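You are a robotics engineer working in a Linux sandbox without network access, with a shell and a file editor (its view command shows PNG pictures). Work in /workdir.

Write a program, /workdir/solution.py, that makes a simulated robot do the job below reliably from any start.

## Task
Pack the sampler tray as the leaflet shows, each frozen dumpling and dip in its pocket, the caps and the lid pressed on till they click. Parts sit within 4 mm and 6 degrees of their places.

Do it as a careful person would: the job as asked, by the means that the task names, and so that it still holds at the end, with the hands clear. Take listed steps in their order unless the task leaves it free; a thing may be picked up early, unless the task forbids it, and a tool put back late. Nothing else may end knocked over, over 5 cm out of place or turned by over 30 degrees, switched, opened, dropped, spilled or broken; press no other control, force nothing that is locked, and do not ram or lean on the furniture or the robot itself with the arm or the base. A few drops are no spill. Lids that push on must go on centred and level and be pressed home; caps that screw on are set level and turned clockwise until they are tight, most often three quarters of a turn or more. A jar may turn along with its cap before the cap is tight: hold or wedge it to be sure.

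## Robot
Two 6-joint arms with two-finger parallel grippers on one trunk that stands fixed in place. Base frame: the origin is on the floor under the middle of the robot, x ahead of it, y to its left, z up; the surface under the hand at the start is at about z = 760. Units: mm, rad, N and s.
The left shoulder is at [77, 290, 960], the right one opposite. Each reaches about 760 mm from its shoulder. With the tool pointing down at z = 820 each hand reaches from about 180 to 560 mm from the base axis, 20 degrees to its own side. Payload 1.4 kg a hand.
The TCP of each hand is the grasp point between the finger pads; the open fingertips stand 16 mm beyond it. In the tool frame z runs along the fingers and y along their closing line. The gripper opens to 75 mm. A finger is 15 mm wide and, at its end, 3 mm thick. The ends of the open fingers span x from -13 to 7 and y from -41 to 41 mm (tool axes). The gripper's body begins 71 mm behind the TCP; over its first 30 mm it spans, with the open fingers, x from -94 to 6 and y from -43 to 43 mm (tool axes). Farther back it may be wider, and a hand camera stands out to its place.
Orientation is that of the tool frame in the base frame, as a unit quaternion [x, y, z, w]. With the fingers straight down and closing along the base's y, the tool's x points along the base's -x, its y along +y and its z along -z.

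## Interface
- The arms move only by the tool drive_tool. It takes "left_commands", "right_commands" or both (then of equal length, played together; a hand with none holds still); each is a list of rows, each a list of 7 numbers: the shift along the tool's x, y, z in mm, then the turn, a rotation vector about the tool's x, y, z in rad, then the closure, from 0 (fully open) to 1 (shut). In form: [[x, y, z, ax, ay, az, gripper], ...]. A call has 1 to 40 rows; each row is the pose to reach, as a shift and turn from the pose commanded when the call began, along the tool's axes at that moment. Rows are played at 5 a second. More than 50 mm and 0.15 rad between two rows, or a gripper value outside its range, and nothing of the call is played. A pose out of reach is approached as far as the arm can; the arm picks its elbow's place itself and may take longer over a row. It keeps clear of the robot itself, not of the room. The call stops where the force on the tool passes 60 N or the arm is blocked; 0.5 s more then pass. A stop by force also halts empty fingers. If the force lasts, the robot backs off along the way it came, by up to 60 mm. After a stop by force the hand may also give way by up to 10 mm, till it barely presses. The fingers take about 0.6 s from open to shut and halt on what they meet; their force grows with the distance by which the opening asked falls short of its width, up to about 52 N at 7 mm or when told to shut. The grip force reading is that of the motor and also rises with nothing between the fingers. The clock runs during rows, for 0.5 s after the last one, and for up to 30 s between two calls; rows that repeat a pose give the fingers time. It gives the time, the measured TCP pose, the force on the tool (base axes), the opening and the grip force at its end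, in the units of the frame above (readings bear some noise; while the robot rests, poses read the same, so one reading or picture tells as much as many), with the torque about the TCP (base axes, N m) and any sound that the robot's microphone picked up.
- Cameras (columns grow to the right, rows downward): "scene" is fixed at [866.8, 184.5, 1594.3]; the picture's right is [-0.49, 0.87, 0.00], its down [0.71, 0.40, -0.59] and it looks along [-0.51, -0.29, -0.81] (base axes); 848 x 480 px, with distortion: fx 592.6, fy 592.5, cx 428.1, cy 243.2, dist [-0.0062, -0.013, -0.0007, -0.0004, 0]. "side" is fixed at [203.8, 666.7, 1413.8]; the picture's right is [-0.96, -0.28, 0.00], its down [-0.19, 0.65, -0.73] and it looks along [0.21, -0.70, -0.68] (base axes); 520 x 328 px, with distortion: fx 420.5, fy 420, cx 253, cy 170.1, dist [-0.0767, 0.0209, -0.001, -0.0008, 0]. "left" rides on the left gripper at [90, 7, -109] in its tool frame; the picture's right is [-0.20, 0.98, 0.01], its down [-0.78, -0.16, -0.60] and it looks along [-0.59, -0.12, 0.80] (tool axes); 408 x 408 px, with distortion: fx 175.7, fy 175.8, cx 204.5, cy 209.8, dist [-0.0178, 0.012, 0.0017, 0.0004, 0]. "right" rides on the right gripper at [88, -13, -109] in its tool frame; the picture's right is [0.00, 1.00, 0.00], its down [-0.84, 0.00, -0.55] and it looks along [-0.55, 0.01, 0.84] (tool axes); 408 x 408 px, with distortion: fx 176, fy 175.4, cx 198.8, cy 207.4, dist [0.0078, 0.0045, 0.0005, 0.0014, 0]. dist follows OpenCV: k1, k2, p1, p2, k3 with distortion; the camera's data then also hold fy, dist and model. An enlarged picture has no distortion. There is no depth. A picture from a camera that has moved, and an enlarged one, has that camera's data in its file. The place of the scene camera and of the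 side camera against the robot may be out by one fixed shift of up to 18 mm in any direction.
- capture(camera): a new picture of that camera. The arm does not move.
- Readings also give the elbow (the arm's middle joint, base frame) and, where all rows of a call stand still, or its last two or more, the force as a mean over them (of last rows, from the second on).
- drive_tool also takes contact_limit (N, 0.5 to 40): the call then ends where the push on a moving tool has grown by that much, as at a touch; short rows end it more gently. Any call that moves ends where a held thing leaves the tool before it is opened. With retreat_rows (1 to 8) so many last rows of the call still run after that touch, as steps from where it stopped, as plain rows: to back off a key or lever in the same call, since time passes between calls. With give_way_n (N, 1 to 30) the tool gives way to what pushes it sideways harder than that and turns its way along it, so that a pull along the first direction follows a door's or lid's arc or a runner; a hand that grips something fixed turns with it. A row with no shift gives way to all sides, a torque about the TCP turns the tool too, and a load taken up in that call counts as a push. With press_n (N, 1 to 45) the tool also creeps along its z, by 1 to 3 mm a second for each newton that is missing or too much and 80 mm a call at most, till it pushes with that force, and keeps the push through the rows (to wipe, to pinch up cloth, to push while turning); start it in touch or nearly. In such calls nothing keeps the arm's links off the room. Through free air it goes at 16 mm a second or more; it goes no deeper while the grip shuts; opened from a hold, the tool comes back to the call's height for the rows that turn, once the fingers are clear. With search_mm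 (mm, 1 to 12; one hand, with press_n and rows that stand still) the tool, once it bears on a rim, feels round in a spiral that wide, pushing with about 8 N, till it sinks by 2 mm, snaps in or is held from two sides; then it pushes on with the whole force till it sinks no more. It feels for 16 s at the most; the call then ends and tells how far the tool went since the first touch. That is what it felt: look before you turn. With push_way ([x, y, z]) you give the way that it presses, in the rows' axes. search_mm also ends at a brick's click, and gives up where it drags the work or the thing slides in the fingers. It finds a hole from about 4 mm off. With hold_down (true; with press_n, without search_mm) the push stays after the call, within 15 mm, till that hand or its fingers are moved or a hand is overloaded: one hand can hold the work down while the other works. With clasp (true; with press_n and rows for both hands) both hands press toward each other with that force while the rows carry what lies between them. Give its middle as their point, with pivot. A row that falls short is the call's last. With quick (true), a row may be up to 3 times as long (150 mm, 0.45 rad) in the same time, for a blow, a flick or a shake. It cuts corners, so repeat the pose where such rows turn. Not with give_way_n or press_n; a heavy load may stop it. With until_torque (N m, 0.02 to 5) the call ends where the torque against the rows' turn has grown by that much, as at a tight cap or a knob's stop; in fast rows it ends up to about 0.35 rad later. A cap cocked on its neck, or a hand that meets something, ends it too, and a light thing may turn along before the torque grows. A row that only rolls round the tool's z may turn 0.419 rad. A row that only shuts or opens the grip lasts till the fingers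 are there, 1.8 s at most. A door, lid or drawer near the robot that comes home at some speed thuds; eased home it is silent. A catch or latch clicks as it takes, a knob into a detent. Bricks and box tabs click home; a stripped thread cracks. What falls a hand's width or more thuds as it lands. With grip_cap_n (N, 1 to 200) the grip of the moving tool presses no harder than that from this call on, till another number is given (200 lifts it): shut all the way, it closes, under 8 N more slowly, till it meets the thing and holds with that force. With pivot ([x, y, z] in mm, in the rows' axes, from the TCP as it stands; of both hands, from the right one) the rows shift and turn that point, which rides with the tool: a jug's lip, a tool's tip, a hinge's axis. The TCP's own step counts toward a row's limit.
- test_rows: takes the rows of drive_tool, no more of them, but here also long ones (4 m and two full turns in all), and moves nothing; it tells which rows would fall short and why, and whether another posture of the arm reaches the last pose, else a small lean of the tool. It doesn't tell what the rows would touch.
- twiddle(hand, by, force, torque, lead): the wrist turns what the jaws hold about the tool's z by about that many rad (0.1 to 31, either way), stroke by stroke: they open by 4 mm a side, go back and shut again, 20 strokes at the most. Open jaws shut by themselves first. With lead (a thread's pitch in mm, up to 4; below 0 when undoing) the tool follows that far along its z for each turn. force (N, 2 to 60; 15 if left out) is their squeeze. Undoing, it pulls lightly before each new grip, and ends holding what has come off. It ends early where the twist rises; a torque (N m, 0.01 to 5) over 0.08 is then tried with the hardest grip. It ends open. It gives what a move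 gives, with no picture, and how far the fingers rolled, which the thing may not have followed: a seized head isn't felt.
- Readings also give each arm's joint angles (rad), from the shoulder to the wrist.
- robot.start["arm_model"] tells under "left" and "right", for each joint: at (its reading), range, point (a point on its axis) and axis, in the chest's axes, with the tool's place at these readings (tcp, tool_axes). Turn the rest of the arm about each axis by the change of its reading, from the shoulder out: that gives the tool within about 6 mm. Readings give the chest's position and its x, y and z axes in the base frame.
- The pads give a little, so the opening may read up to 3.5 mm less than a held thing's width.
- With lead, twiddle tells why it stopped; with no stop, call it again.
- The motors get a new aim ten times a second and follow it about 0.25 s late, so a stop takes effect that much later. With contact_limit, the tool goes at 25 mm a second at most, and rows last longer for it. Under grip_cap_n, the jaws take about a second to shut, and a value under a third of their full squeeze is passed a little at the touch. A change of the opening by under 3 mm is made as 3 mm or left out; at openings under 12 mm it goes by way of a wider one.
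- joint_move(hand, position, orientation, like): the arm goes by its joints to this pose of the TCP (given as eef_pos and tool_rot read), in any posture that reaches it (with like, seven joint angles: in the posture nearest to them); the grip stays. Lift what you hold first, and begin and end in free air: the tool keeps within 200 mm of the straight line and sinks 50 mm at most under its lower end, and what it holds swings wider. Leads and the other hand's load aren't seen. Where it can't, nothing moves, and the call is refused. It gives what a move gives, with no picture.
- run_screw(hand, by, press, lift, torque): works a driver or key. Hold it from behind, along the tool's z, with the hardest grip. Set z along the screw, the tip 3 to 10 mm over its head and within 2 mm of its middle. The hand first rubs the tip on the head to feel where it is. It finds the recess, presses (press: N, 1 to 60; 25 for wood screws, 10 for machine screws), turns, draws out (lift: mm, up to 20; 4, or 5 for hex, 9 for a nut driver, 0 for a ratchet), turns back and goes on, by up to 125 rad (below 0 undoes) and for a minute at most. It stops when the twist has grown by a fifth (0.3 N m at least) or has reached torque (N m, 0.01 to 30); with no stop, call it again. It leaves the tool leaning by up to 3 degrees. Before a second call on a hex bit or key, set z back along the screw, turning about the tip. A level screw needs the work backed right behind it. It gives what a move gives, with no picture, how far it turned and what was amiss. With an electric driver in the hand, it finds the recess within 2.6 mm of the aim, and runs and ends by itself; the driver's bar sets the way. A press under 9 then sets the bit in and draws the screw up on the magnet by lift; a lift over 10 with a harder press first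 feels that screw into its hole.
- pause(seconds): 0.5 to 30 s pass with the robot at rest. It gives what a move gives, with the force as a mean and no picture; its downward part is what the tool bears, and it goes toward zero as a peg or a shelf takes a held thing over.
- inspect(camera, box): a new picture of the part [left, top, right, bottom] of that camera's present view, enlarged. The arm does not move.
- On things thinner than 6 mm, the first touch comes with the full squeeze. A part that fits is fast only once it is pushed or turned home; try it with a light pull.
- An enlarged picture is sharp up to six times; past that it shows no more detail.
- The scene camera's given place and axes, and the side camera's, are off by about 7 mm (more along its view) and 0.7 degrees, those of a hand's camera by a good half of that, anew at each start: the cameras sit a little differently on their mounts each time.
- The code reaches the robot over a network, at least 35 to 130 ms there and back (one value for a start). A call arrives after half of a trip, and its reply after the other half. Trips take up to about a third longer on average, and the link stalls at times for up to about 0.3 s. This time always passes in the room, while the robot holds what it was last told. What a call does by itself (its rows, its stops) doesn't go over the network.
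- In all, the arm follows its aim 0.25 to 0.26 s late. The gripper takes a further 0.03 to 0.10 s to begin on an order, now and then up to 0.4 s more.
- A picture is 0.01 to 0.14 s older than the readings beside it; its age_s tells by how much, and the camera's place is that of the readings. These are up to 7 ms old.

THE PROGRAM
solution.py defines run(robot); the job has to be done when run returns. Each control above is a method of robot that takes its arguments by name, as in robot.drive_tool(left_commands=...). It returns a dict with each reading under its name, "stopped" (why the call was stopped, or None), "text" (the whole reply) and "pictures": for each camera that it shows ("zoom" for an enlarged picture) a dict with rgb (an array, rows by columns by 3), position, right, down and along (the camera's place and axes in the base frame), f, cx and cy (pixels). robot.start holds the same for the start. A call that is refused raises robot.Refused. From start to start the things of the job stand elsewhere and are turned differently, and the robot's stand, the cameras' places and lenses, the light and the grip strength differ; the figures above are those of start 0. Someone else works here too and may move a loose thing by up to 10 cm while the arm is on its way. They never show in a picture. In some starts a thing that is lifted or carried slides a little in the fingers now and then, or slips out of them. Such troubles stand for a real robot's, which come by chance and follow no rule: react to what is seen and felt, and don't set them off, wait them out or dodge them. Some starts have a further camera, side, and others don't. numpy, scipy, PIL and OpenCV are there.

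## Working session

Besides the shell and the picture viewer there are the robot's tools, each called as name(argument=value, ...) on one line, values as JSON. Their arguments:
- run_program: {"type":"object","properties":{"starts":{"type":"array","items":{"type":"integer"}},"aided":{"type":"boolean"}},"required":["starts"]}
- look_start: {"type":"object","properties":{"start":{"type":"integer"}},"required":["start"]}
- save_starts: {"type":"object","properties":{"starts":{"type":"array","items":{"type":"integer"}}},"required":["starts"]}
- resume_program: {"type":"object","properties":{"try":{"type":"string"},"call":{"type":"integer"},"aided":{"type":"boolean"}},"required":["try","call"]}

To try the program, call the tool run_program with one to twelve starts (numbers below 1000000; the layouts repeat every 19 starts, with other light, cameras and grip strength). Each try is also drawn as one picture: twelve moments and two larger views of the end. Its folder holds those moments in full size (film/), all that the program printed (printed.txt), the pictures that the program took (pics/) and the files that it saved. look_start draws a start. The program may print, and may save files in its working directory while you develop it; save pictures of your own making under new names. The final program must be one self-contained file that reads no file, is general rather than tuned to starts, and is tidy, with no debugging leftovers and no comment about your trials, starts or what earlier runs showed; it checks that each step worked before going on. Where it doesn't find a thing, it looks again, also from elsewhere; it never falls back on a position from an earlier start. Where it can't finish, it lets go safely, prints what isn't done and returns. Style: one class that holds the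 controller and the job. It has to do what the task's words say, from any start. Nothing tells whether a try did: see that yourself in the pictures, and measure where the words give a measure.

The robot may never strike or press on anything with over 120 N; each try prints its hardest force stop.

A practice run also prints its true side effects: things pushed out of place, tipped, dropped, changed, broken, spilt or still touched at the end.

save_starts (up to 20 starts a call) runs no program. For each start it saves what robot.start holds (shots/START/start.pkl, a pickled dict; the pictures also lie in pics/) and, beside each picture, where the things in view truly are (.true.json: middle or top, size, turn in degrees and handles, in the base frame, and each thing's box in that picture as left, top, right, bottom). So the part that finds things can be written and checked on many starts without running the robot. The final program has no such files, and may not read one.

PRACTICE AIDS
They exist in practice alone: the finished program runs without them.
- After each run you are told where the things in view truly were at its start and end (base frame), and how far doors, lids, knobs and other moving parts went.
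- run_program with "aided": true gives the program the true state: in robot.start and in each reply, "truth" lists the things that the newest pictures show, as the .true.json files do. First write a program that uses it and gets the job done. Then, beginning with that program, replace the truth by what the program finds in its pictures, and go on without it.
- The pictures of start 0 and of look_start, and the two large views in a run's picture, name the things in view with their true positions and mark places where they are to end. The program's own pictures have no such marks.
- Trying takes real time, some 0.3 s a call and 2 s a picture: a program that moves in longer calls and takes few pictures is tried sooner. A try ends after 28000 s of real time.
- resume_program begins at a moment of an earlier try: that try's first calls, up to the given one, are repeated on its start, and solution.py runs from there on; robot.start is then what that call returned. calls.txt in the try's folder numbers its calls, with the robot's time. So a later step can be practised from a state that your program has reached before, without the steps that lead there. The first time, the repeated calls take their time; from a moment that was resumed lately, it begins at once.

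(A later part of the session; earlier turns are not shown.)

```bash
cd /workdir && cat src/c_sight.py
```

```text
class Packer:
    """The controller and the job."""

    def __init__(self, robot):
        self.robot = robot
        self.random, self.clicks, self.setbacks = np.random.default_rng(0), 0, 0
        self.lenses = {name: self.as_view(picture) for name, picture in robot.start["pictures"].items()}
        self.arms = {hand: SimpleNamespace(q=None, way=np.zeros(6), closure=0.0, load=None, trim=shift()) for hand in SIDE}
        self.take_readings(robot.start)
        for hand, arm in self.arms.items():
            arm.aim, arm.lags = link_poses(hand, arm.q)[-1], np.array([-DEAD_BAND, DEAD_BAND])
            arm.mount = np.linalg.solve(arm.aim, self.lenses[hand].eye)
        self.state = np.r_[500, -120, 772, 0, 1, np.zeros(58)]
        joints = np.array([0.6, 0.6, 0.6, 3.5, 2, 4] + [0.01, 0.08, 0.15, 0.6, 0.6, 0.01] + [0.12] * 6) * DEG
        errors = np.diag(np.r_[joints, [3.5] * 3, [0.4 * DEG] * 3, 2, 4, 2, 0.3 * DEG, 0.9 * DEG])
        errors[24:27, 3] = 14, 0, -2.7  # the TCP is read far better than the wrist's pitch
        self.spread = block_diag(np.diag([300, 300, 12, 3, 0.03]) ** 2, errors @ errors.T, errors @ errors.T)
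        self.prior, self.sightings = (self.state, self.spread), []
        self.things, self.slots, self.leaflet, self.busy = [], [], shift(5000), "right"
        self.steel, self.worktop, self.last_seen = None, None, self.state[:3]

    def take_readings(self, reply):
        """Note where the arms are; the finely read TCP sharpens the coarsely read joints."""
        self.reply = reply
        self.clicks += any(sound in str(reply.get("heard")) for sound in ("snap", "click"))
        weights = np.array([10, 10, 10, 1000, 1000, 1000])
        for hand, arm in self.arms.items():
            q = np.delete(reply[hand + "_joint angles"], 2)
            read = nudge(np.r_[reply[hand + "_eef_pos"], Rotation.from_quat(reply[hand + "_tool_rot"]).as_rotvec()])
            miss = step_between(link_poses(hand, q)[-1], read) * weights
            rates = arm_jacobian(hand, q) * weights[:, None]
            q = q + np.linalg.solve(rates.T @ rates + 2500 ** 2 * np.eye(6), rates.T @ miss)
            if arm.q is not None:
                arm.way = np.clip(arm.way + (q - arm.q) / 0.0025, -1, 1)
            arm.q, arm.gap = q, reply[hand + "_finger_gap"]
            if arm.load:
                arm.load.pose = self.true_tool(hand) @ arm.hold

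    # Calibration

    def tool_at(self, hand, q, way, state, torques=None):
        """Where the tool really is at these joint readings, if the joints came this way."""
        errors = state[ARM_STATE[hand]]
        torques = weight_torques(hand, q) if torques is None else torques
        q = q + errors[:6] + errors[6:12] * torques + errors[12:18] * way
        return footing(hand, errors[24:], q, 1) @ link_poses(hand, q)[-1]

    def true_tool(self, hand):
        """Where the tool is now, trimmed by the last sight of the tray from near here."""
        arm = self.arms[hand]
        return arm.trim @ self.tool_at(hand, arm.q, arm.way, self.state)

    def true_mount(self, hand, state):
        return nudge(state[ARM_STATE[hand]][18:24]) @ self.arms[hand].mount

    def tray_pose(self, state=None):
        state = self.state if state is None else state
        return shift(*state[:3]) @ turn(2, state[3])

    @property
    def scale(self):
        return self.state[4]

    @property
    def table(self):
        return self.state[2] - TRAY_HEIGHT * self.scale

    def tray_miss(self, view, seen, scale):
        """The step from the tray as seen in a view's axes to the tray as calibrated, and its Jacobian."""
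        torques = weight_torques(view.hand, view.q)

        def miss(state):
            eye = self.tool_at(view.hand, view.q, view.way, state, torques) @ self.true_mount(view.hand, state)
            expected = np.linalg.solve(eye, self.tray_pose(state))
            expected[:3, 3] *= scale / state[4]
            return step_between(seen, expected)

        used = np.eye(len(self.state))[np.r_[0:5, ARM_STATE[view.hand]]]
        return miss(self.state), slopes(lambda step: miss(self.state + step @ used), np.zeros(len(used))) @ used

    @staticmethod
    def wobble(rates):
        """The spread of a sighting that no calibration explains."""
        arm = np.r_[np.array([0.04, 0.04, 0.05, 0.1, 0.1, 0.1]) * DEG, np.zeros(12), [0.2] * 3, np.zeros(8)]
        return rates * np.r_[np.zeros(5), arm, arm] ** 2 @ rates.T

    def calibrate(self):
        """Fit the state to the sightings of the tray; those that came as a surprise count less."""
        mean, spread = self.prior
        for _ in range(5):
            stiffness = np.linalg.inv(spread)
            pull = stiffness @ (self.state - mean)
            for sighting in self.sightings:
                fit, (miss, rates) = sighting.fit, self.tray_miss(sighting, sighting.seen, sighting.scale)
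                soften = rates.T @ np.linalg.inv(np.eye(6) + fit.stiffness @ self.wobble(rates) * max(1, fit.surprise / 3) ** 2)
                stiffness += soften @ fit.stiffness @ rates
                pull += soften @ (fit.stiffness @ miss + fit.pull)
            self.spread = np.linalg.inv(stiffness)
            self.state = self.state - self.spread @ pull
            if pull @ self.spread @ pull < 1:
                break

    def loosen_tray(self, distance):
        """Keep what is calibrated, but allow that the tray has since moved by about this much."""
        self.spread = self.spread + np.diag(np.r_[1, 1, 0, 0.006, np.zeros(59)] * distance) ** 2
        self.prior, self.sightings = (self.state, self.spread), []

    # Pictures

    @staticmethod
    def as_view(picture):
        eye = shift(*picture["position"])
        eye[:3, :3] = Rotation.from_matrix(np.c_[picture["right"], picture["down"], picture["along"]]).as_matrix()
        return SimpleNamespace(rgb=blur(np.float32(picture["rgb"]), 0.7), eye=eye, f=picture["f"], hand=None,
                               centre=np.array([picture["cx"], picture["cy"]]), guides={})

    def lens(self, camera):
        """The whole field of a camera from where it is now."""
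        lens = self.lenses[camera]
        if camera in SIDE:
            lens.eye = self.true_tool(camera) @ self.true_mount(camera, self.state)
        return lens

    def look(self, camera, points, margin=8):
        """An enlarged picture of the part of a camera's field that holds these points."""
        lens = self.lens(camera)
        size = np.array(lens.rgb.shape[1::-1])
        limit = size * (1, 0.7 if camera in SIDE else 1)
        pixels = project(lens, points)
        low = np.clip(pixels.min(0) - margin, 0, limit - 70)
        high = np.clip(pixels.max(0) + margin, low + 70, limit)
        reply = self.robot.inspect(camera=camera, box=[int(edge) for edge in (*low, *high)])
        return self.develop(camera, reply["pictures"]["zoom"])

    def develop(self, camera, picture):
        view = self.as_view(picture)
        view.clear = np.ones(view.rgb.shape[:2], np.float32)
        view.tints = self.tints(view.rgb, self.neutral(view.rgb, self.neutral(self.lenses[camera].rgb)))
        if camera in SIDE:
            arm = self.arms[camera]
            view.hand, view.q, view.way, view.eye = camera, arm.q, arm.way, self.lens(camera).eye
            view = self.without(view, [carry(self.true_tool(camera), block) for block in hand_blocks(arm.gap)])
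        return view

    @staticmethod
    def without(view, clouds):
        """The view with everything behind these convex clouds blanked."""
        clear = view.clear.copy()
        for cloud in clouds:
            hull = cv2.convexHull(np.int32(np.clip(project(view, cloud), -9000, 9000)))
            cv2.fillConvexPoly(clear, hull, 0)
            cv2.polylines(clear, [hull], True, 0, int(2 + view.f / 70))
        return SimpleNamespace(**{**vars(view), "clear": clear})

    @staticmethod
    def tints(rgb, neutral):
        """Colours as points in a plane: the direction is the hue, the length the saturation."""
        balanced = rgb / np.float32(neutral)
        return balanced @ np.float32([[1, 0], [-0.5, 0.866], [-0.5, -0.866]]) / (balanced.mean(-1, keepdims=True) + 8)

    def neutral(self, rgb, guess=None):
        """The colour that grey has in a picture."""
        colours = rgb[::4, ::4].reshape(-1, 3)
        usable = (colours.min(1) > 30) & (colours.max(1) < 245)
        if guess is not None:
            usable &= np.linalg.norm(self.tints(colours, guess), axis=1) < 0.22
        colours = np.r_[colours[usable], [np.ones(3) if guess is None else guess]]
        return np.median(colours / colours.mean(1, keepdims=True), axis=0)

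    @staticmethod
    def guide(view, colour):
        """A picture of how much each pixel is of a colour; it falls across a thing's outline."""
        if colour not in view.guides:
            bright = np.log(view.rgb.mean(2) + 8)
            if colour == "grey":
                guide = bright
            else:
                hue, strength = COLOURS[colour]
                along, across = np.moveaxis(view.tints @ np.float32(turn(2, hue * DEG)[:2, :2]), -1, 0)
                if colour == "white":
                    guide = 4 * np.clip(along, -0.1, 0.12) + 0.7 * bright - 3 * np.clip(np.hypot(along, across) - 0.2, 0, 0.3)
                else:
                    guide = 1.5 * np.tanh(np.maximum(along - np.abs(across), 0) / strength)
            view.guides[colour] = guide
        return view.guides[colour]

    # Finding outlines

    def tray_outline(self, eye):
        """The tray's edges and the outlines of the packed parts, as far as they don't hide each other."""
        points, tangents, walls, slants = TRAY_EDGES
        rays = eye - points * self.scale
        facing = ((rays * walls).sum(1) > slants[:, 0] * rays[:, 2]) & (not self.covered())
        rings = [silhouette(np.maximum(carry(slot.lies, slot.kind.cloud * self.scale), (-np.inf, -np.inf, -1)), eye, 24)
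                 for slot in self.slots if slot.lies is not None and slot.kind is not LID]
        points, tangents = np.hstack([(points[facing] * self.scale, tangents[facing])] + rings)
        covers = np.r_[np.zeros(facing.sum()), np.full(24 * len(rings), -1)]
        for ring, along in rings:
            covers += ((points - eye) @ unit(np.cross(ring - eye, along)).T).max(1) < 1.5
        return points[covers < 1], tangents[covers < 1]

    def covered(self):
        """Whether the clear lid is over the tray; the packed parts show through it, the tray's edges hardly."""
        return any(part.kind is LID and np.linalg.norm(part.pose[:2, 3] - self.state[:2]) < 60 for part in self.everything())

    def tray_points(self):
        return carry(self.tray_pose(), corners(np.linspace(-125, 125, 7), np.linspace(-75, 75, 5), [0]) * self.scale)

    def tray_silhouette(self, eye):
        points, tangents = silhouette(corners((-125, 125), (-74, 74), (-3, -TRAY_HEIGHT)) * self.scale, eye)
        return points, -tangents

    @staticmethod
    def draw(view, outline, pose):
        """An outline's points, their pixels, and the directions in which the guide should fall there."""
        local = np.linalg.solve(view.eye, pose)
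        eye = -local[:3, 3] @ local[:3, :3]
        points, tangents = outline(eye)
        normals = unit(np.cross(points - eye, tangents) @ local[:2, :3].T)
        return points, project(view, carry(pose, points)), normals

    def hunt(self, view, colour, outline, poses, height, span, grain):
        """Slide the outlines of nearby poses over the table; returns (score, pose) of the best places."""
        drawn = []
        for pose in poses:
            _, pixels, normals = self.draw(view, outline, pose)
            spots = cast(view, np.r_[project(view, [pose[:3, 3]]), pixels], height)[:, :2]
            along = cast(view, pixels + normals[:, ::-1] * (1, -1), height)[:, :2] - spots[1:]
            drawn.append((np.int32(np.round((spots[1:] - spots[0]) / grain)), unit(along[:, ::-1] * (1, -1))))
        steps, radius = int(span / grain), min(max(np.abs(spots).max() for spots, _ in drawn), 100)
        ticks = np.arange(-steps - radius, steps + radius + 1) * grain
        middle = cast(view, project(view, [poses[0][:3, 3]]), height)[0]
        grid = project(view, middle + np.stack(np.broadcast_arrays(ticks[:, None], ticks, 0), -1))
        detail = 0.4 * grain * view.f / np.linalg.norm(middle - view.eye[:3, 3])
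        fall = -np.stack(np.gradient(sample(blur(self.guide(view, colour), detail), grid)), -1)
        fall *= cv2.erode(np.float32(sample(view.clear, grid) > 0.99), np.ones((3, 3)))[..., None]
        fall = fall / (np.linalg.norm(fall, axis=2, keepdims=True) + (0.015 if colour == "white" else 0.05))
        if colour == "white":
            fall, drawn = either_way(fall), [(spots, either_way(normals)) for spots, normals in drawn]
        fall = blur(fall, 0.7)
        windows = sliding_window_view(fall, (2 * steps + 1,) * 2, axis=(0, 1))
        scores = np.array([np.tensordot(np.float32(normals), windows[tuple(np.clip(spots + radius, 0, 2 * radius).T)], 2)
                           / len(spots) for spots, normals in drawn])
        best, found = scores.max(0), []
        for i, j in np.argwhere((best == cv2.dilate(best, np.ones((9, 9)))) & (best > 0.02)):
            pose = poses[scores[:, i, j].argmax()].copy()
            pose[:3, 3] = cast(view, grid[None, i + radius, j + radius], pose[2, 3])[0]
            found.append((best[i, j], pose))
        return found

    @staticmethod
    def pick_apart(found, distance, count):
        """The poses of the best finds that lie at least this far from each other."""
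        kept = []
        for _, pose in sorted(found, key=lambda find: -find[0]):
            if all(np.linalg.norm(pose[:2, 3] - other[:2, 3]) >= distance for other in kept):
                kept.append(pose)
        return kept[:count]

    def trace(self, view, colour, pixels, normals, reach):
        """The likeliest edge within reach along each normal, and how distinct it is (0 to 1)."""
        def fall(values, width):
            return (np.roll(values, width, 1) - np.roll(values, -width, 1))[:, 6:-6]

        offsets = np.arange(-int(2 * reach) - 7, int(2 * reach) + 8) / 2
        lines = pixels[:, None] + offsets[:, None] * normals[:, None]
        lines = lines[:, :, None] + np.array([[-1.5], [0], [1.5]]) * (normals[:, ::-1] * (1, -1))[:, None, None]
        rgb = sample(view.rgb, lines).mean(2)
        change = np.linalg.norm(fall(rgb, 1), axis=2)
        merit = np.clip(fall(sample(self.guide(view, colour), lines).mean(2), 2), 0, 0.45)
        if colour != "grey":
            near, far = fall(np.log(rgb + 8), 2), fall(np.log(rgb + 8), 6)
            sharp = np.clip(6 * (unit(near) * (near - far / 3)).sum(2), 0, 0.2)
            merit = sharp * (1 + 3 * merit)
        before, after = np.roll(change, 1, 1), np.roll(change, -1, 1)
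        merit *= (change > before) & (change >= after) & (sample(view.clear, lines).min(2)[:, 6:-6] > 0.99)
        merit *= np.exp(-0.5 * (offsets[6:-6] / reach) ** 2) * (np.abs(offsets[6:-6]) <= reach)
        best = np.arange(len(pixels)), merit.argmax(1)
        bend = np.maximum(2 * change[best] - before[best] - after[best], 1e-6)
        offset = offsets[6:-6][best[1]] + 0.25 * np.clip((after[best] - before[best]) / bend, -1, 1)
        return pixels + offset[:, None] * normals, np.clip(merit[best] / 0.14, 0, 1) ** 2

    def align(self, view, colour, outline, start, spread, slack):
        """Move a pose, within its spread, till its outline lies on edges no more than slack mm away."""
        step, spring = np.zeros(6), np.linalg.inv(spread)
        fit = SimpleNamespace(pose=start, support=0.0, near=0.0, shown=0.0, surprise=0.0)
        zoom = view.f / np.linalg.norm(start[:3, 3] - view.eye[:3, 3])
        for reach in np.geomspace(max(3, slack * zoom), max(2.5, 1.4 * zoom), 6):
            points, pixels, normals = self.draw(view, outline, fit.pose)
            shown = sample(view.clear, pixels[:, None] + [[-3], [3]] * normals[:, None]).min(1) > 0.99
            if shown.sum() < 12:
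                return fit
            points, normals = points[shown], normals[shown]
            edges, weights = self.trace(view, colour, pixels[shown], normals, reach)
            for _ in range(5):
                fit.pose = start @ nudge(step)
                local = np.linalg.solve(view.eye, fit.pose)
                seen = carry(local, points)
                flat = seen[:, :2] / seen[:, 2:]
                miss = ((view.f * flat + view.centre - edges) * normals).sum(1)
                lever = view.f / seen[:, 2:] * np.c_[normals, -(normals * flat).sum(1)] @ local[:3, :3]
                rates = np.c_[lever, np.cross(points, lever)]
                trusted = rates.T * weights ** 2 / (1 + (5 * miss / reach) ** 2)
                fit.stiffness, fit.pull = trusted @ rates, trusted @ miss
                step = step - np.linalg.solve(fit.stiffness + spring, fit.pull + spring @ step)
        fit.support = np.mean((np.abs(miss) < reach / 2.5) & (weights > 0.3))
        fit.near = np.mean(weights > 0.3)
        fit.shown, fit.surprise = shown.mean(), np.sqrt(step @ spring @ step)
        return fit

    def scatter(self, pose, spread, count):
        """A pose and random ones around it."""
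        steps = self.random.standard_normal((count, 6)) @ np.linalg.cholesky(spread).T
        return [pose] + [pose @ nudge(step * (0, 0, 1, 1, 1, 1)) for step in steps]

    def fit_fingers(self, view, tool):
        """The best fit for the open fingers round the tool's expected pose."""
        spread = np.diag([4, 4, 4] + [0.4 * DEG] * 3) ** 2
        view.clear[:] = 1
        return max((self.align(view, "grey", line_outline(FINGERS), tool @ shift(*step), spread, 6)
                    for step in corners((0, -7, 7), (0, -6, 6), [0])), key=lambda fit: fit.support)

    def tray_spread(self, view):
        """How far the tray may appear in a view from where the calibration expects it."""
        _, rates = self.tray_miss(view, np.linalg.solve(view.eye, self.tray_pose()), self.scale)
        return rates @ self.spread @ rates.T + self.wobble(rates)

    def search_tray(self, view):
        """Look for the tray anywhere in a view; on success the state holds its place."""
        spread = np.diag([15, 15, 15, 3 * DEG, 3 * DEG, 4 * DEG]) ** 2
        height, found, fits = self.state[2], [], []
        for x, y in product(range(340, 700, 120), range(-380, 240, 120)):
            poses = [pose for yaw in np.arange(0, 180, 6) * DEG
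                     for pose in self.scatter(shift(x, y, height) @ turn(2, yaw), spread, 3)]
            if sample(view.clear, project(view, carry(poses[0], corners((-60, 60), (-60, 60), [0])))).any():
                found += self.hunt(view, "grey", self.tray_silhouette, poses, height, 66, 6)
        for rough, flip in product(self.pick_apart(found, 25, 4), (0, np.pi)):
            poses = self.scatter(rough @ turn(2, flip), spread, 100)
            for pose in self.pick_apart(self.hunt(view, "grey", self.tray_outline, poses, height, 25, 2.5), 5, 1):
                fits.append(self.align(view, "grey", self.tray_outline, pose, spread * 4, 6))
        best = max(fits, key=lambda fit: fit.support * (fit.shown > 0.6), default=None)
        if best is None or best.support < 0.7 or best.shown < 0.6:
            return False
        self.state = np.r_[best.pose[:2, 3], height, heading(best.pose), self.state[4:]]
        self.loosen_tray(100)
        self.add_sighting(view, best)
        return True

    def sight_tray(self, view, strict=False):
        """Fit the tray near its expected place and, if it shows well, calibrate on it."""
        def fit_from(pose):
            fit = self.align(view, "grey", self.tray_outline, pose, spread * 4, 5)
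            step = step_between(expected, fit.pose)
            fit.support, fit.surprise = (fit.support + fit.near) / 2, np.sqrt(step @ np.linalg.solve(spread, step))
            if self.covered():
                fit.support = 0.18 + self.crispness(view, self.tray_outline, fit.pose)
            return fit

        expected, spread = self.tray_pose(), self.tray_spread(view)
        view = self.without(view, [carry(thing.pose, (CAP.body if thing.kind is CAP else thing.kind.cloud) * self.scale)
                                   for thing in self.things])
        fits = [fit_from(expected)]
        if fits[0].support < 0.9:
            span = np.clip(3 * np.sqrt(spread[0, 0] + spread[1, 1]), 15, 110)
            found = self.hunt(view, "grey", self.tray_outline, self.scatter(expected, spread * 1.5, 150), self.state[2], span, 2.5)
            fits += [fit_from(pose) for pose in self.pick_apart(found, 5, 3)]
        fit = max(fits, key=lambda fit: fit.support - 0.005 * fit.surprise)
        self.spy_fit("tray", view, self.tray_outline, fit, expected)
        if fit.support < 0.62 or fit.shown < 0.12 or fit.surprise > (6 if strict or fit.support < 0.85 else 30):
            return False
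        self.add_sighting(view, fit)
        return True

    def add_sighting(self, view, fit):
        seen = np.linalg.solve(view.eye, fit.pose)
        self.sightings.append(SimpleNamespace(hand=view.hand, q=view.q, way=view.way, seen=seen, scale=self.scale, fit=fit))
        self.calibrate()
        seen = seen.copy()
        seen[:3, 3] *= self.scale / self.sightings[-1].scale
        view.eye[:] = self.tray_pose() @ np.linalg.inv(seen)
        arm = self.arms[view.hand]
        arm.trim = view.eye @ np.linalg.inv(self.lens(view.hand).eye) @ arm.trim
```

```bash
cd /workdir && cat src/d_parts.py
```

```text
    # Finding parts

    def everything(self):
        """The loose parts and the packed ones."""
        return self.things + [SimpleNamespace(kind=slot.kind, colour=slot.colour, pose=self.tray_pose() @ slot.lies)
                              for slot in self.slots if slot.lies is not None]

    def outline_of(self, kind, pose):
        """The outline of a part, less what is sunk into the tray at this pose."""
        sunk = (self.state[2] - 1 - pose[2, 3]) * self.over_tray(pose)
        cloud = np.maximum(kind.cloud * self.scale, (-np.inf, -np.inf, sunk))
        return lambda eye: silhouette(cloud, eye)

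    def body_of(self, kind, pose):
        return carry(pose, kind.body * self.scale)

    @staticmethod
    def colour_at(view, pixels, names):
        """The one of these colours that most of the pixels have, or None."""
        tints = sample(view.tints, pixels)[sample(view.clear, pixels) > 0.99] @ (1, 1j)
        hues, strengths = np.array(list(COLOURS.values())).T
        nearest = 1 + np.abs(np.angle(tints[:, None] / np.exp(1j * hues[1:] * DEG))).argmin(1)
        votes = np.bincount(nearest * (np.abs(tints) > 0.45 * strengths[nearest]), minlength=len(COLOURS))
        count, name = max((count, name) for count, name in zip(votes, COLOURS) if name in names)
        return name if count > max(len(pixels) / 5, len(tints) / 3) else None

    def over_tray(self, pose, margin=0):
        place = np.linalg.solve(self.tray_pose(), pose)[:2, 3]
        return (np.abs(place) < np.array([125.5, 74.8]) * self.scale + margin).all()

    def crispness(self, view, outline, pose):
        """How well (0 to 1) a sharp edge, of whatever colours, runs along the part of an outline that shows."""
        _, pixels, normals = self.draw(view, outline, pose)
        zoom = view.f / np.linalg.norm((view.eye - pose)[:3, 3])
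        width = max(1, 0.3 * zoom)
        down, across = np.gradient(blur(np.log(view.rgb + 8), width) * width, axis=(0, 1))
        edges = blur(np.dstack([across ** 2 - down ** 2, 2 * across * down, across ** 2 + down ** 2])
                     @ np.repeat(np.eye(3, dtype=np.float32), 3, 0), width)
        lines = pixels[:, None] + max(5, 2.5 * zoom) * np.array([[0], [-1], [1]]) * normals[:, None]
        on, inside, outside = np.moveaxis(sample(edges, lines), 1, 0)
        aligned = np.maximum((on[:, :2] * either_way(normals)[:, 2:]).sum(1), 0)
        shares = aligned / (on[:, 2] + 3 * np.minimum(inside, outside)[:, 2] + 0.004 ** 2)
        return np.average(shares, weights=(sample(view.clear, pixels) > 0.99) + 1e-6)

    def resembles(self, view, part, pose, pixels):
        """Whether an outline holds the part's colour; white must also stand out from the dark tray, or show its pleats."""
        core, inside, around = (pixels.mean(0) + (pixels - pixels.mean(0)) * np.resize(reach, (len(pixels), 1))
                                for reach in ([0.15, 0.3, 0.45, 0.6], [0.5, 0.7, 0.85], [1.2, 1.4]))
        if self.colour_at(view, inside, COLOURS) != part.colour:
            return False
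        if part.colour != "white":
            return True
        if self.over_tray(pose) and pose[2, 3] < self.state[2] + 5:
            return np.median(sample(view.rgb, inside)) > 1.6 * np.percentile(sample(view.rgb, around), 40)
        return part.kind is CAP or np.ptp(np.percentile(sample(self.guide(view, "grey"), core), (15, 75))) > 0.055

    def measure(self, view, part, pose, spread):
        """Fit a part's outline near a pose. A white dumpling's is faint at best, so it gets credit for that."""
        spread = np.array(spread) * (1, 1, 1, DEG, DEG, DEG if part.kind.turns == 2 else 1e-5)
        outline = self.outline_of(part.kind, pose)
        fit = self.align(view, part.colour, outline, pose, np.diag(spread ** 2), 3)
        fit.support = 0
        if fit.shown > 0.3 and self.resembles(view, part, fit.pose, self.draw(view, outline, fit.pose)[1]):
            fit.support = self.crispness(view, outline, fit.pose) + 0.1 * (part.kind is DUMPLING and part.colour == "white")
        return fit

    def comb(self, view, colour, outline, places, yaws, rise, span, grain):
        """Hunt for an outline, in these turns, round each of the places that a view shows."""
        found = []
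        for place in places:
            if sample(view.clear, project(view, place + corners((-span, 0, span), (-span, 0, span), [rise]))).any():
                found += self.hunt(view, colour, outline, shift(*place) @ turn(2, yaws), place[2] + rise, span, grain)
        return found

    def probe(self, view, part, poses, span):
        """Hunt for a part's outline across the line of sight."""
        middle = carry(poses[0], (0, 0, part.kind.waist))
        ray = unit(view.eye[:3, 3] - middle)
        upright = nudge(np.r_[0, 0, 0, unit(np.cross(ray, (0, 0, 1))) * np.arccos(ray[2])])
        tipped = SimpleNamespace(**{**vars(view), "eye": upright @ view.eye})
        found = self.hunt(tipped, part.colour, self.outline_of(part.kind, poses[0]), upright @ poses,
                          carry(upright, middle)[2], span, 1.2)
        return [(score, np.linalg.solve(upright, pose)) for score, pose in found]

    def refind(self, view, part, pose, spread=LOOSE):
        """The best fit for a part that may lie a little off the given pose."""
        yaws = np.array([0, -0.5, 0.5, -1, 1] if part.kind.turns == 2 else [0]) * spread[5] * DEG
        ray, fits, found = (view.eye - pose)[:3, 3], [], self.probe(view, part, pose @ turn(2, yaws), 13)
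        for start in [pose] + self.pick_apart(found, 2, 2):
            along = np.linalg.lstsq(ray[:, None] / np.c_[list(spread[:3])], (pose - start)[:3, 3] / spread[:3], rcond=None)[0]
            fits.append(self.measure(view, part, shift(*along * ray) @ start, spread))
        fit = max(fits, key=lambda fit: fit.support + 0.04 * (fit is fits[0]))
        fit.merit = (fit.support + max([0.8 * fit.support] + [score for score, _ in found])) / 2
        return fit

    def level(self, view, part, pose):
        """A fitted pose made level. White on steel shows its distance badly, so the other dumplings tell its height."""
        place = pose[:3, 3]
        if part.kind is DUMPLING and part.colour == "white" and not self.over_tray(pose):
            heights = [thing.pose[2, 3] for thing in self.things if thing.kind is DUMPLING and thing.colour != "white"]
            floor = np.median(heights + [self.table + STEEL_FLOOR])
            ray = view.eye[:3, 3] - place - (0, 0, DUMPLING.waist)
            place = place + ray * (np.clip(place[2], floor - 2, floor + 1) - place[2]) / ray[2]
        return shift(*place) @ turn(2, heading(pose))

    def locate(self, hand, part, pose):
        """Check a find from two more sides; its pose, or None if it doesn't hold up."""
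        merits, poses = [], []
        for side in (1, -1):
            view = self.face(hand, self.body_of(part.kind, pose), pose[:3, 3] + (-60, 90 * side, 210), 14)
            fit = self.refind(view, part, pose)
            merits.append(fit.merit)
            poses.append(self.level(view, part, fit.pose))
            if fit.support < 0.45 or np.mean(merits) < 0.6 + 0.04 * len(merits):
                return None
        return shift(*np.mean(poses, axis=0)[:3, 3]) @ turn(2, heading(poses[-1]))

    def missing(self):
        """One open slot for each sort of part of which too few are known."""
        def count(parts, like):
            return sum(part.kind is like.kind and part.colour == like.colour for part in parts)

        wanted = [slot for slot in self.slots if slot.lies is None]
        return list({(slot.kind.name, slot.colour): slot for slot in wanted
                     if count(self.things, slot) < count(wanted, slot)}.values())

    def gather(self, view, part, cells):
        """Note the parts of one sort that a view shows round these places, as long as any are missing."""
        kind = part.kind
        feet = cells + (0, 0, STEEL_FLOOR * (kind is DUMPLING))
        yaws = np.arange(0, 180, 10 if kind.turns == 2 else 180) * DEG
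        found = self.comb(view, part.colour, self.outline_of(kind, shift()), feet, yaws, kind.waist, 0.62 * CELL, 1.5)
        for pose in self.pick_apart([find for find in found if find[0] > (0.33 if kind is CAP else LIKELY)], 15, 6):
            if not any(slot.kind is kind and slot.colour == part.colour for slot in self.missing()):
                return
            fit = self.refind(view, part, pose)
            others = [other.pose[:2, 3] for other in self.everything() if other.colour == part.colour]
            if fit.merit > 0.62 and fit.shown > 0.6 and all(np.linalg.norm(other - fit.pose[:2, 3]) > 20 for other in others):
                pose = self.locate(view.hand, part, pose)
                if pose is not None:
                    self.things.append(SimpleNamespace(kind=kind, colour=part.colour, pose=pose))

    def survey(self, near, width):
        """Look the table over in squares so many cells wide, outward from a place, till no part is missing."""
        steps = (np.arange(width) - (width - 1) / 2) * CELL
        squares = []
        for middle in near + corners(*[np.arange(-7, 8) * width * CELL] * 2, [self.table - near[2]]):
            cells = middle + corners(steps, steps, [0])
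            x, y, _ = cells.T
            usable = (x > 150) & (np.abs(y) < 720) & (np.hypot(x - 60, np.abs(y) - 300) < 690)
            usable &= self.room(cells, self.leaflet_solid()) > -4
            squares += [cells[usable]] * int(usable.any())
        place = near
        while squares and self.missing():
            squares.sort(key=lambda cells: np.linalg.norm(cells.mean(0) - near) + 0.8 * np.linalg.norm(cells.mean(0) - place))
            cells = squares.pop(0)
            place = cells.mean(0)
            hand = self.busy if place[1] * SIDE[self.busy] > -70 else OTHER[self.busy]
            field = (cells[:, None] + corners((-65, 65), (-65, 65), (0, 45))).reshape(-1, 3)
            view = self.face(hand, field, place + (-70, 0, 200 + 45 * width))
            for part in self.missing():
                self.gather(view, part, cells)

    def search(self):
        """Survey the table again and again, from where a part was last seen, till none is missing."""
        for width in (3, 2, 2, 3, 2):
            self.survey(self.last_seen + self.random.uniform(-20, 20, 3), width)
        if self.missing():
            raise RuntimeError("not found: " + ", ".join(f"{slot.colour} {slot.kind.name}" for slot in self.missing()))

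    # The leaflet

    def fit_leaflet(self, view, places, yaws):
        """Find the leaflet by its panel FROM ABOVE, round these places; False if it doesn't show."""
        spread = np.diag([30, 30, 30, 0.06, 0.06, 0.3]) ** 2
        found = self.comb(view, "grey", leaflet_outline(LEAFLET_FIGURES[:1]), places, yaws, 40, 73, 3)
        for pose, first in product(self.pick_apart(found, 10, 16), (1, 2)):
            for figures in (first, 2, 4):
                fit = self.align(view, "grey", leaflet_outline(LEAFLET_FIGURES[:figures]), pose, spread, 12)
                pose = fit.pose
            if fit.support > 0.8 and fit.shown > 0.6:
                self.leaflet = pose
                return True
        return False

    def find_leaflet(self, hand):
        for y, yaw in product((130, 250, 0), (0, 0.5, -0.5)):
            self.travel(hand, hand_pose((360, y * SIDE[hand], 1000), yaw, 0.85))
            view = self.look(hand, carry(self.lens(hand).eye, corners((-90, 90), (-110, 40), [100])))
            if self.fit_leaflet(view, corners(range(420, 900, 130), range(-500, 560, 130), [self.table]),
                                np.arange(-52, 53, 4) * DEG):
                return
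        raise RuntimeError("the leaflet was not found")

    def read_colours(self, hand, spots, names):
        """Which of these colours the leaflet shows at each spot."""
        patches = [carry(self.leaflet, on_leaflet(spot + corners(range(-5, 6), range(-3, 4), [0])[:, :2])) for spot in spots]
        view = self.look(hand, np.vstack(patches), 14)
        return [self.colour_at(view, project(view, patch), names) for patch in patches]

    def read_leaflet(self, hand):
        """List the slots in the order of the leaflet's steps, each with the colour that it shows there."""
        doughs, dips = ["white", "green", "purple"], ["red", "yellow"]
        for _ in range(6):
            eye = carry(self.leaflet, (-230, 110, 240)) + self.random.normal(0, 25, 3)
            view = self.face(hand, carry(self.leaflet, on_leaflet(np.vstack(LEAFLET_FIGURES + [STEP_ICONS]))), eye, 20)
            if not self.fit_leaflet(view, [self.leaflet[:3, 3]], heading(self.leaflet) + np.arange(-9, 10, 3) * DEG):
                continue
            steps = [self.read_colours(hand, [icon], doughs + dips)[0] for icon in STEP_ICONS]
            plan = self.read_colours(hand, PLAN_MIDDLE + PLAN_SCALE * LONG_POCKETS, doughs)
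            slots = []
            for step, icon in zip(steps, STEP_ICONS):
                if step in dips:
                    pots = self.read_colours(hand, icon + DRAWN_POTS, dips)
                    slots += [(POT, colour, (*at, -POCKET_DEPTH)) for colour, at in zip(pots, ROUND_POCKETS)]
                slots += [(DUMPLING, colour, (*at, -POCKET_DEPTH)) for colour, at in zip(plan, LONG_POCKETS) if colour == step]
            self.note("leaflet", steps, [c for _, c, _ in slots], plan, self.leaflet[:3, 3] - (0, 0, self.table))
            if sorted(str(colour) for _, colour, _ in slots) == sorted(3 * doughs + dips):
                slots += [(CAP, "white", (*at, CAP_SEAT)) for at in ROUND_POCKETS] + [(LID, "teal", (0, 0, LID_SEAT))]
                self.slots = [SimpleNamespace(kind=kind, colour=colour, place=np.array(place), lies=None, clicked=False)
                              for kind, colour, place in slots]
                return
        raise RuntimeError("the leaflet could not be read")
```

```bash
cd /workdir && cat src/e_motion.py
```

```text
    # Moving

    def readings_for(self, hand, tool):
        """The joint readings at which the tool really has this pose, or each of a stack of poses."""
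        errors, q = self.state[ARM_STATE[hand]], joints_for(hand, tool)
        foot = footing(hand, errors[24:], np.nan_to_num(q), -1)
        q = np.where(q[..., 2:3] > STRAIGHT_ELBOW, joints_for(hand, np.linalg.solve(foot, tool)) - errors[:6], np.nan)
        return q - errors[6:12] * weight_torques(hand, q if q.ndim == 1 else self.arms[hand].q)

    def play(self, hand, aims, **options):
        """Send the tool through these commanded poses; False if something stopped it."""
        arm, poses = self.arms[hand], []
        for aim in aims:
            start = poses[-1] if poses else arm.aim
            step = step_between(start, aim)
            parts = int(max(np.linalg.norm(step[:3]) / 48, np.linalg.norm(step[3:]) / 0.145)) + 1
            poses += [start @ nudge(step * (part + 1) / parts) for part in range(parts)]
        for first in range(0, len(poses), 40):
            rows = [[*step_between(arm.aim, pose).tolist(), arm.closure] for pose in poses[first:first + 40]]
            self.take_readings(self.robot.drive_tool(**{hand + "_commands": rows}, **options))
            arm.aim = poses[first:first + 40][-1]
            if self.reply["stopped"] or "out of reach" in self.reply["text"]:
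                arm.aim = link_poses(hand, arm.q + DEAD_BAND * arm.way * (not self.reply["stopped"]))[-1]
                return False
        return True

    def follow(self, hand, path, learn=0.12):
        """Go through joint readings in free air, leading each joint by the lag that its friction causes."""
        arm, aims, ways = self.arms[hand], [], np.zeros(6)
        path = [np.clip(q, JOINT_MIN - 0.12, JOINT_MAX + 0.07) for q in path if np.isfinite(q).all()] or [arm.q]
        for before, q in zip([arm.q, *path], path):
            ways = np.where(np.abs(q - before) > 2e-4, np.sign(q - before), ways)
            aims.append(q + arm.lags.mean(0) + ways * (arm.lags[1] - arm.lags[0]) / 2)
        if not self.play(hand, [link_poses(hand, q)[-1] for q in aims + aims[-1:]]):
            return False
        arm.lags += learn * (aims[-1] - arm.q - arm.lags) * [ways < 0, ways > 0]
        arm.lags = np.clip(arm.lags, -3 * DEAD_BAND, 3 * DEAD_BAND)
        return True

    def slide(self, hand, tool, pace=12.0, learn=0.12):
        """Move the tool in a straight line, pace mm a row."""
        start = self.true_tool(hand)
        step = step_between(start, tool)
        rows = int(max(np.linalg.norm(step[:3]) / pace, np.linalg.norm(step[3:]) / 0.08)) + 1
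        path = np.array([self.readings_for(hand, start @ nudge(step * row / rows)) for row in range(rows + 1)])
        return self.follow(hand, path[1:] + np.nan_to_num(self.arms[hand].q - path[0]), learn)

    def settle(self, hand, tool, tolerance, tries=7):
        """Bring the tool within tolerance (mm sideways and in height, degrees of tilt and yaw) with few joints.

        False if it can't even get near.
        """
        arm = self.arms[hand]
        lags = arm.lags.copy()
        weigh = block_diag(tool[:3, :3], tool[:3, :3] / DEG) / np.array(tolerance)[[0, 0, 1, 2, 2, 3], None]
        for _ in range(tries):
            miss = weigh @ step_between(self.true_tool(hand), tool)
            if miss @ miss < 1:
                break
            rates, choices = weigh @ arm_jacobian(hand, arm.q), []
            for used in list(product((0, 1), repeat=6))[1:]:
                change = np.linalg.lstsq(rates * used, miss, rcond=None)[0] * used
                choices.append((np.sum((miss - rates @ change) ** 2) + np.sum((rates * used * JOINT_JERK) ** 2), change))
            self.follow(hand, [arm.q + min(choices, key=lambda choice: choice[0])[1]], learn=0.55)
        arm.lags += 0.8 * (lags - arm.lags)
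        return np.linalg.norm(step_between(self.true_tool(hand), tool) / (6, 6, 6, 0.08, 0.08, 0.08)) < 1

    def set_fingers(self, hand, gap, **options):
        arm = self.arms[hand]
        arm.closure = float(np.clip(1 - gap / 75, 0, 1))
        self.play(hand, [arm.aim] * 3, **options)

    def reachable(self, hand, tools):
        q = self.readings_for(hand, tools)
        return ((q > JOINT_MIN) & (q < JOINT_MAX)).all(-1)

    def raised(self, hand, tool, height):
        """The pose this far above another, tipped outward where the arm would be too short."""
        hinge = unit(np.cross(tool[:3, 3] - (60, 300 * SIDE[hand], 0), (0, 0, 1))) @ tool[:3, :3]
        for angle in np.arange(0, 45, 1.5) * DEG:
            pose = shift(z=height) @ tool @ nudge(np.r_[0, 0, 0, angle * hinge])
            q = self.readings_for(hand, pose)
            if q[2] > JOINT_MIN[2] - 0.1 and q[3] < JOINT_MAX[3] + 0.04:
                break
        return pose

    def rise(self, hand):
        """Lift the hand straight up till fingers and load are above the small parts."""
        tool, load = self.true_tool(hand), self.arms[hand].load
        lowest = load.pose[2, 3] if load else tool[2, 3] - 16
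        tops = [pose[2, 3] + size[2] for pose, size in self.part_solids(load) if np.linalg.norm(pose[:2, 3] - tool[:2, 3]) < 60]
        height = max(tops + [self.table + 40]) + 16 - lowest
        if height > 3:
            self.slide(hand, self.raised(hand, tool, height), learn=0)

    def travel(self, hand, tool):
        """Take the tool to a pose by as low a way as keeps the hand and its load clear of everything."""
        if hand != self.busy:
            self.park(self.busy)
        arm, routes, self.busy = self.arms[hand], [], hand
        arm.trim = shift()
        start = self.true_tool(hand)
        points = np.vstack(hand_points(max(arm.gap, 75 * (1 - arm.closure))))
        if arm.load:
            points = np.r_[points, self.body_of(arm.load.kind, arm.hold)]
        step, goal = step_between(start, tool), self.readings_for(hand, tool)
        rows = int(max(np.linalg.norm(step[:3]) / 36, np.linalg.norm(step[3:]) / 0.12, np.abs(goal - arm.q).max() / 0.14)) + 2
        tools = np.array([self.tool_at(hand, q, 0, self.state) for q in np.linspace(arm.q, goal, rows)])
        for draw, level in product((0, 70, 140), (0, 85, 105, 130, 170)):
            tools[:, :3, 3] = np.linspace(start[:3, 3], tool[:3, 3], rows)
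            tools[:, 0, 3] -= draw * np.sin(np.linspace(0, np.pi, rows))
            route = np.array([self.raised(hand, pose, max(0, self.table + level - pose[2, 3])) for pose in tools])
            routes.append((self.room(carry(route, points), self.solids(arm.load)).min(), route))
            if routes[-1][0] > 13:
                break
        route = max(routes, key=lambda route: int(route[0] / 3))[1]
        route = [route[0]] * int(route[0, 2, 3] > start[2, 3] + 5) + [*route] + [route[-1]] * int(route[-1, 2, 3] > tool[2, 3] + 5)
        self.follow(hand, [self.readings_for(hand, pose) for pose in route] + [goal])

    def park(self, hand):
        self.rise(hand)
        self.travel(hand, hand_pose((230, 450 * SIDE[hand], 1000), 0.1 * SIDE[hand], 0.25))

    def face(self, hand, points, eye, margin=8, ease=30):
        """Bring a hand's camera near a place from which it sees these points, and take their picture."""
        arm, random, count = self.arms[hand], self.random, 1500
        swing = np.arctan2(eye[1] - 300 * SIDE[hand], eye[0] + 60)
        tools = hand_pose((0, 0, 0), swing + random.uniform(-1.3, 1.3, count), random.uniform(-0.2, 1.1, count),
                          random.uniform(-0.3, 0.3, count))
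        strays = random.standard_normal((count, 3)) * random.choice((3, 15, 40, 90), (count, 1))
        tools[:, :3, 3] = eye + strays - tools[:, :3, :3] @ arm.mount[:3, 3]
        local = carry(np.linalg.inv(tools @ arm.mount), points)
        seen = (np.abs(local[..., 0]) < local[..., 2]) & (np.abs(local[..., 1] + 0.48 * local[..., 2]) < 0.55 * local[..., 2])
        rays = (eye + strays)[:, None] - points
        seen &= points[:, 0] + rays[..., 0] * (845 - points[:, 2]) / np.maximum(rays[..., 2], 50) > 155  # past the plate's edge
        costs = np.linalg.norm(strays, axis=1) + 500 * (1 - seen.mean(1))
        q = self.readings_for(hand, tools)
        costs += ease * np.abs(q - arm.q).max(1) + 150 * np.maximum(1 - q[:, 2], 0)
        usable = self.reachable(hand, tools) & (tools[:, 0, 3] > 230) & (tools[:, 2, 3] > self.table + 85)
        body, solids = np.vstack(hand_points(75)), self.solids(arm.load)
        if not arm.load:
            arm.closure = 0.0
        for tool in tools[usable][np.argsort(costs[usable])]:
            if self.room(carry(tool, body), solids).min() > 30:
                self.travel(hand, tool)
                break
        return self.look(hand, points, margin)

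    # Planning

    def leaflet_solid(self):
        """The leaflet with its stand; far away as long as it isn't known."""
        return [(self.leaflet @ turn(1, LEAFLET_LEAN) @ shift(195, 128, -100), (200, 205, 390))]

    def part_solids(self, apart):
        return [(part.pose, np.array(part.kind.size) * self.scale) for part in self.everything() if part is not apart]

    def solids(self, apart=None):
        """Pose and size of all that stands in the way, apart from one thing."""
        tray = self.tray_pose() @ shift(z=-TRAY_HEIGHT * self.scale), np.array([125.5, 74.8, TRAY_HEIGHT]) * self.scale
        return [tray] + self.part_solids(apart) + self.leaflet_solid() + ROBOT_BODY

    @staticmethod
    def room(points, solids):
        """How far each point is from the nearest of these solids."""
        room = np.full(points.shape[:-1], np.inf)
        for pose, (half_x, half_y, height) in solids:
            x, y, z = np.moveaxis((points - pose[:3, 3]) @ pose[:3, :3], -1, 0)
            radius = half_y if half_y < 30 else 5
            beside = np.hypot(np.maximum(np.abs(x) - half_x + radius, 0), np.maximum(np.abs(y) - half_y + radius, 0))
            room = np.minimum(room, np.maximum(beside - radius, z - height))
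        return room

    def strain(self, hand, tools, gap, apart, rise=20):
        """How hard each of these tool poses is to reach and how cramped it is; inf where it can't be done."""
        usable = self.reachable(hand, tools) & self.reachable(hand, shift(z=rise) @ tools)
        q, solids = self.readings_for(hand, tools)[usable], self.solids(apart)
        fingers, rest = (carry(tools[usable], points) for points in hand_points(gap))
        near = np.minimum(self.room(rest, solids), rest[..., 2] - self.table).min(-1)
        strain = np.full(usable.shape, np.inf)
        strain[usable] = ((q[:, 5] / 2.4) ** 4 + (0.75 / q[:, 2]) ** 4 + np.maximum(1 - near / 14, 0) ** 2 * 8
                          + np.maximum(1 - self.room(fingers, solids).min(-1) / 2.5, 0) ** 2 / 4)
        return strain

    def grasps(self, kind):
        """The ways to hold a part: the tool's pose in its frame, the width gripped and how awkward that is."""
        grasps = []
        leans = range(-24, 25, 3) if kind is DUMPLING else [0]
        for (yaw, width), pitch, lean in product(kind.widths.items(), range(-18, 49, 6), leans):
            tool = hand_pose((0, 0, kind.waist * self.scale), yaw * DEG, pitch * DEG, lean * DEG) @ shift(z=-16)
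            spare = carry(tool, hand_points(width)[0])[:, 2].min() - kind.low * self.scale
            grasps.append(SimpleNamespace(tool=tool @ shift(z=max(3, spare / -tool[2, 2])), width=width * self.scale,
                                          cost=((pitch - 5) / 28) ** 2 + (lean / 9) ** 2 + yaw / 120))
        return grasps

    def free_spots(self, thing):
        """Random poses at which a part can be laid aside: where the dumplings stood, or on the table well away."""
        count, random = 4000, self.random
        poses = shift(random.uniform(230, 640, count), random.uniform(-500, 300, count), self.table)
        poses = poses @ turn(2, random.uniform(0, np.pi, count))
        bodies = self.body_of(thing.kind, poses)
        feet = self.body_of(thing.kind, poses @ np.diag([0.6, 0.6, 0, 1]))[..., :2]
        on_steel = (self.steel.find_simplex(feet) >= 0).all(1) & (thing.kind is not LID)
        on_table = (self.worktop.find_simplex(feet) >= 0).all(1)
        on_table &= np.linalg.norm(bodies[..., :2] - (self.steel.min_bound + self.steel.max_bound) / 2, axis=2).min(1) > 185
        poses[on_steel, 2, 3] += STEEL_FLOOR * self.scale
        return poses[(on_steel | on_table) & (self.room(bodies, self.solids(thing)).min(1) > 12)][:80]

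    def best_moves(self, thing, starts, ends):
        """The easiest move of a part with one grip, from each start to each end; one of the two is a single pose.

        After setbacks chance has a say, so that a grip that fails isn't tried for ever.
        """
        kind, grasps = thing.kind, self.grasps(thing.kind)
        if len(starts) + len(ends) > 2:
            grasps = [grasp for grasp in grasps if grasp.cost < 6]
        turns = turn(2, np.arange(kind.turns) * 2 * np.pi / kind.turns)
        tools, options = turns[:, None] @ np.array([grasp.tool for grasp in grasps]), []
        for hand in SIDE:
            take, put = np.broadcast_arrays(*(self.strain(hand, poses[:, None, None] @ tools, grasps[0].width + 11, thing,
                                                          kind.size[2] / 2) for poses in (starts, ends)))
            take = take + self.random.uniform(0, 1, take.shape[1:]) ** 0.2 * 2 * max(self.setbacks - 1, 0)
            costs = take.min(1) + put.min(1) + [grasp.cost for grasp in grasps]
            options.append([SimpleNamespace(cost=costs[i, g], hand=hand, grasp=grasps[g], thing=thing,
                                            take=turns[take[i, :, g].argmin()], put=turns[put[i, :, g].argmin()])
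                            for i, g in enumerate(costs.argmin(1))])
        return [min(pair, key=lambda move: move.cost) for pair in zip(*options)]

    def plan(self, slot):
        """The next move for a slot: a fitting part goes into it, or first to a spot from where that is easier."""
        seat = self.seat(slot)
        things = [thing for thing in self.things if thing.kind is slot.kind and thing.colour == slot.colour]
        things = [thing for thing in things if self.over_tray(thing.pose)] or things
        move = min((self.best_moves(thing, thing.pose[None], seat[None])[0] for thing in things),
                   key=lambda move: (move.cost, move.thing.pose[1, 3]))
        move.slot = slot
        if move.cost > 3:
            spots = self.free_spots(move.thing)
            legs = self.best_moves(move.thing, move.thing.pose[None], spots), self.best_moves(move.thing, spots, seat[None])
            for spot, first, second in zip(spots, *legs):
                first.cost, first.slot, first.spot = first.cost + second.cost + 2, None, spot
                move = min(move, first, key=lambda option: option.cost)
        if not np.isfinite(move.cost):
            raise RuntimeError(f"a {slot.colour} {slot.kind.name} or its place is out of reach")
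        return move

    def seat(self, slot):
        return self.tray_pose() @ shift(*slot.place * self.scale)
```

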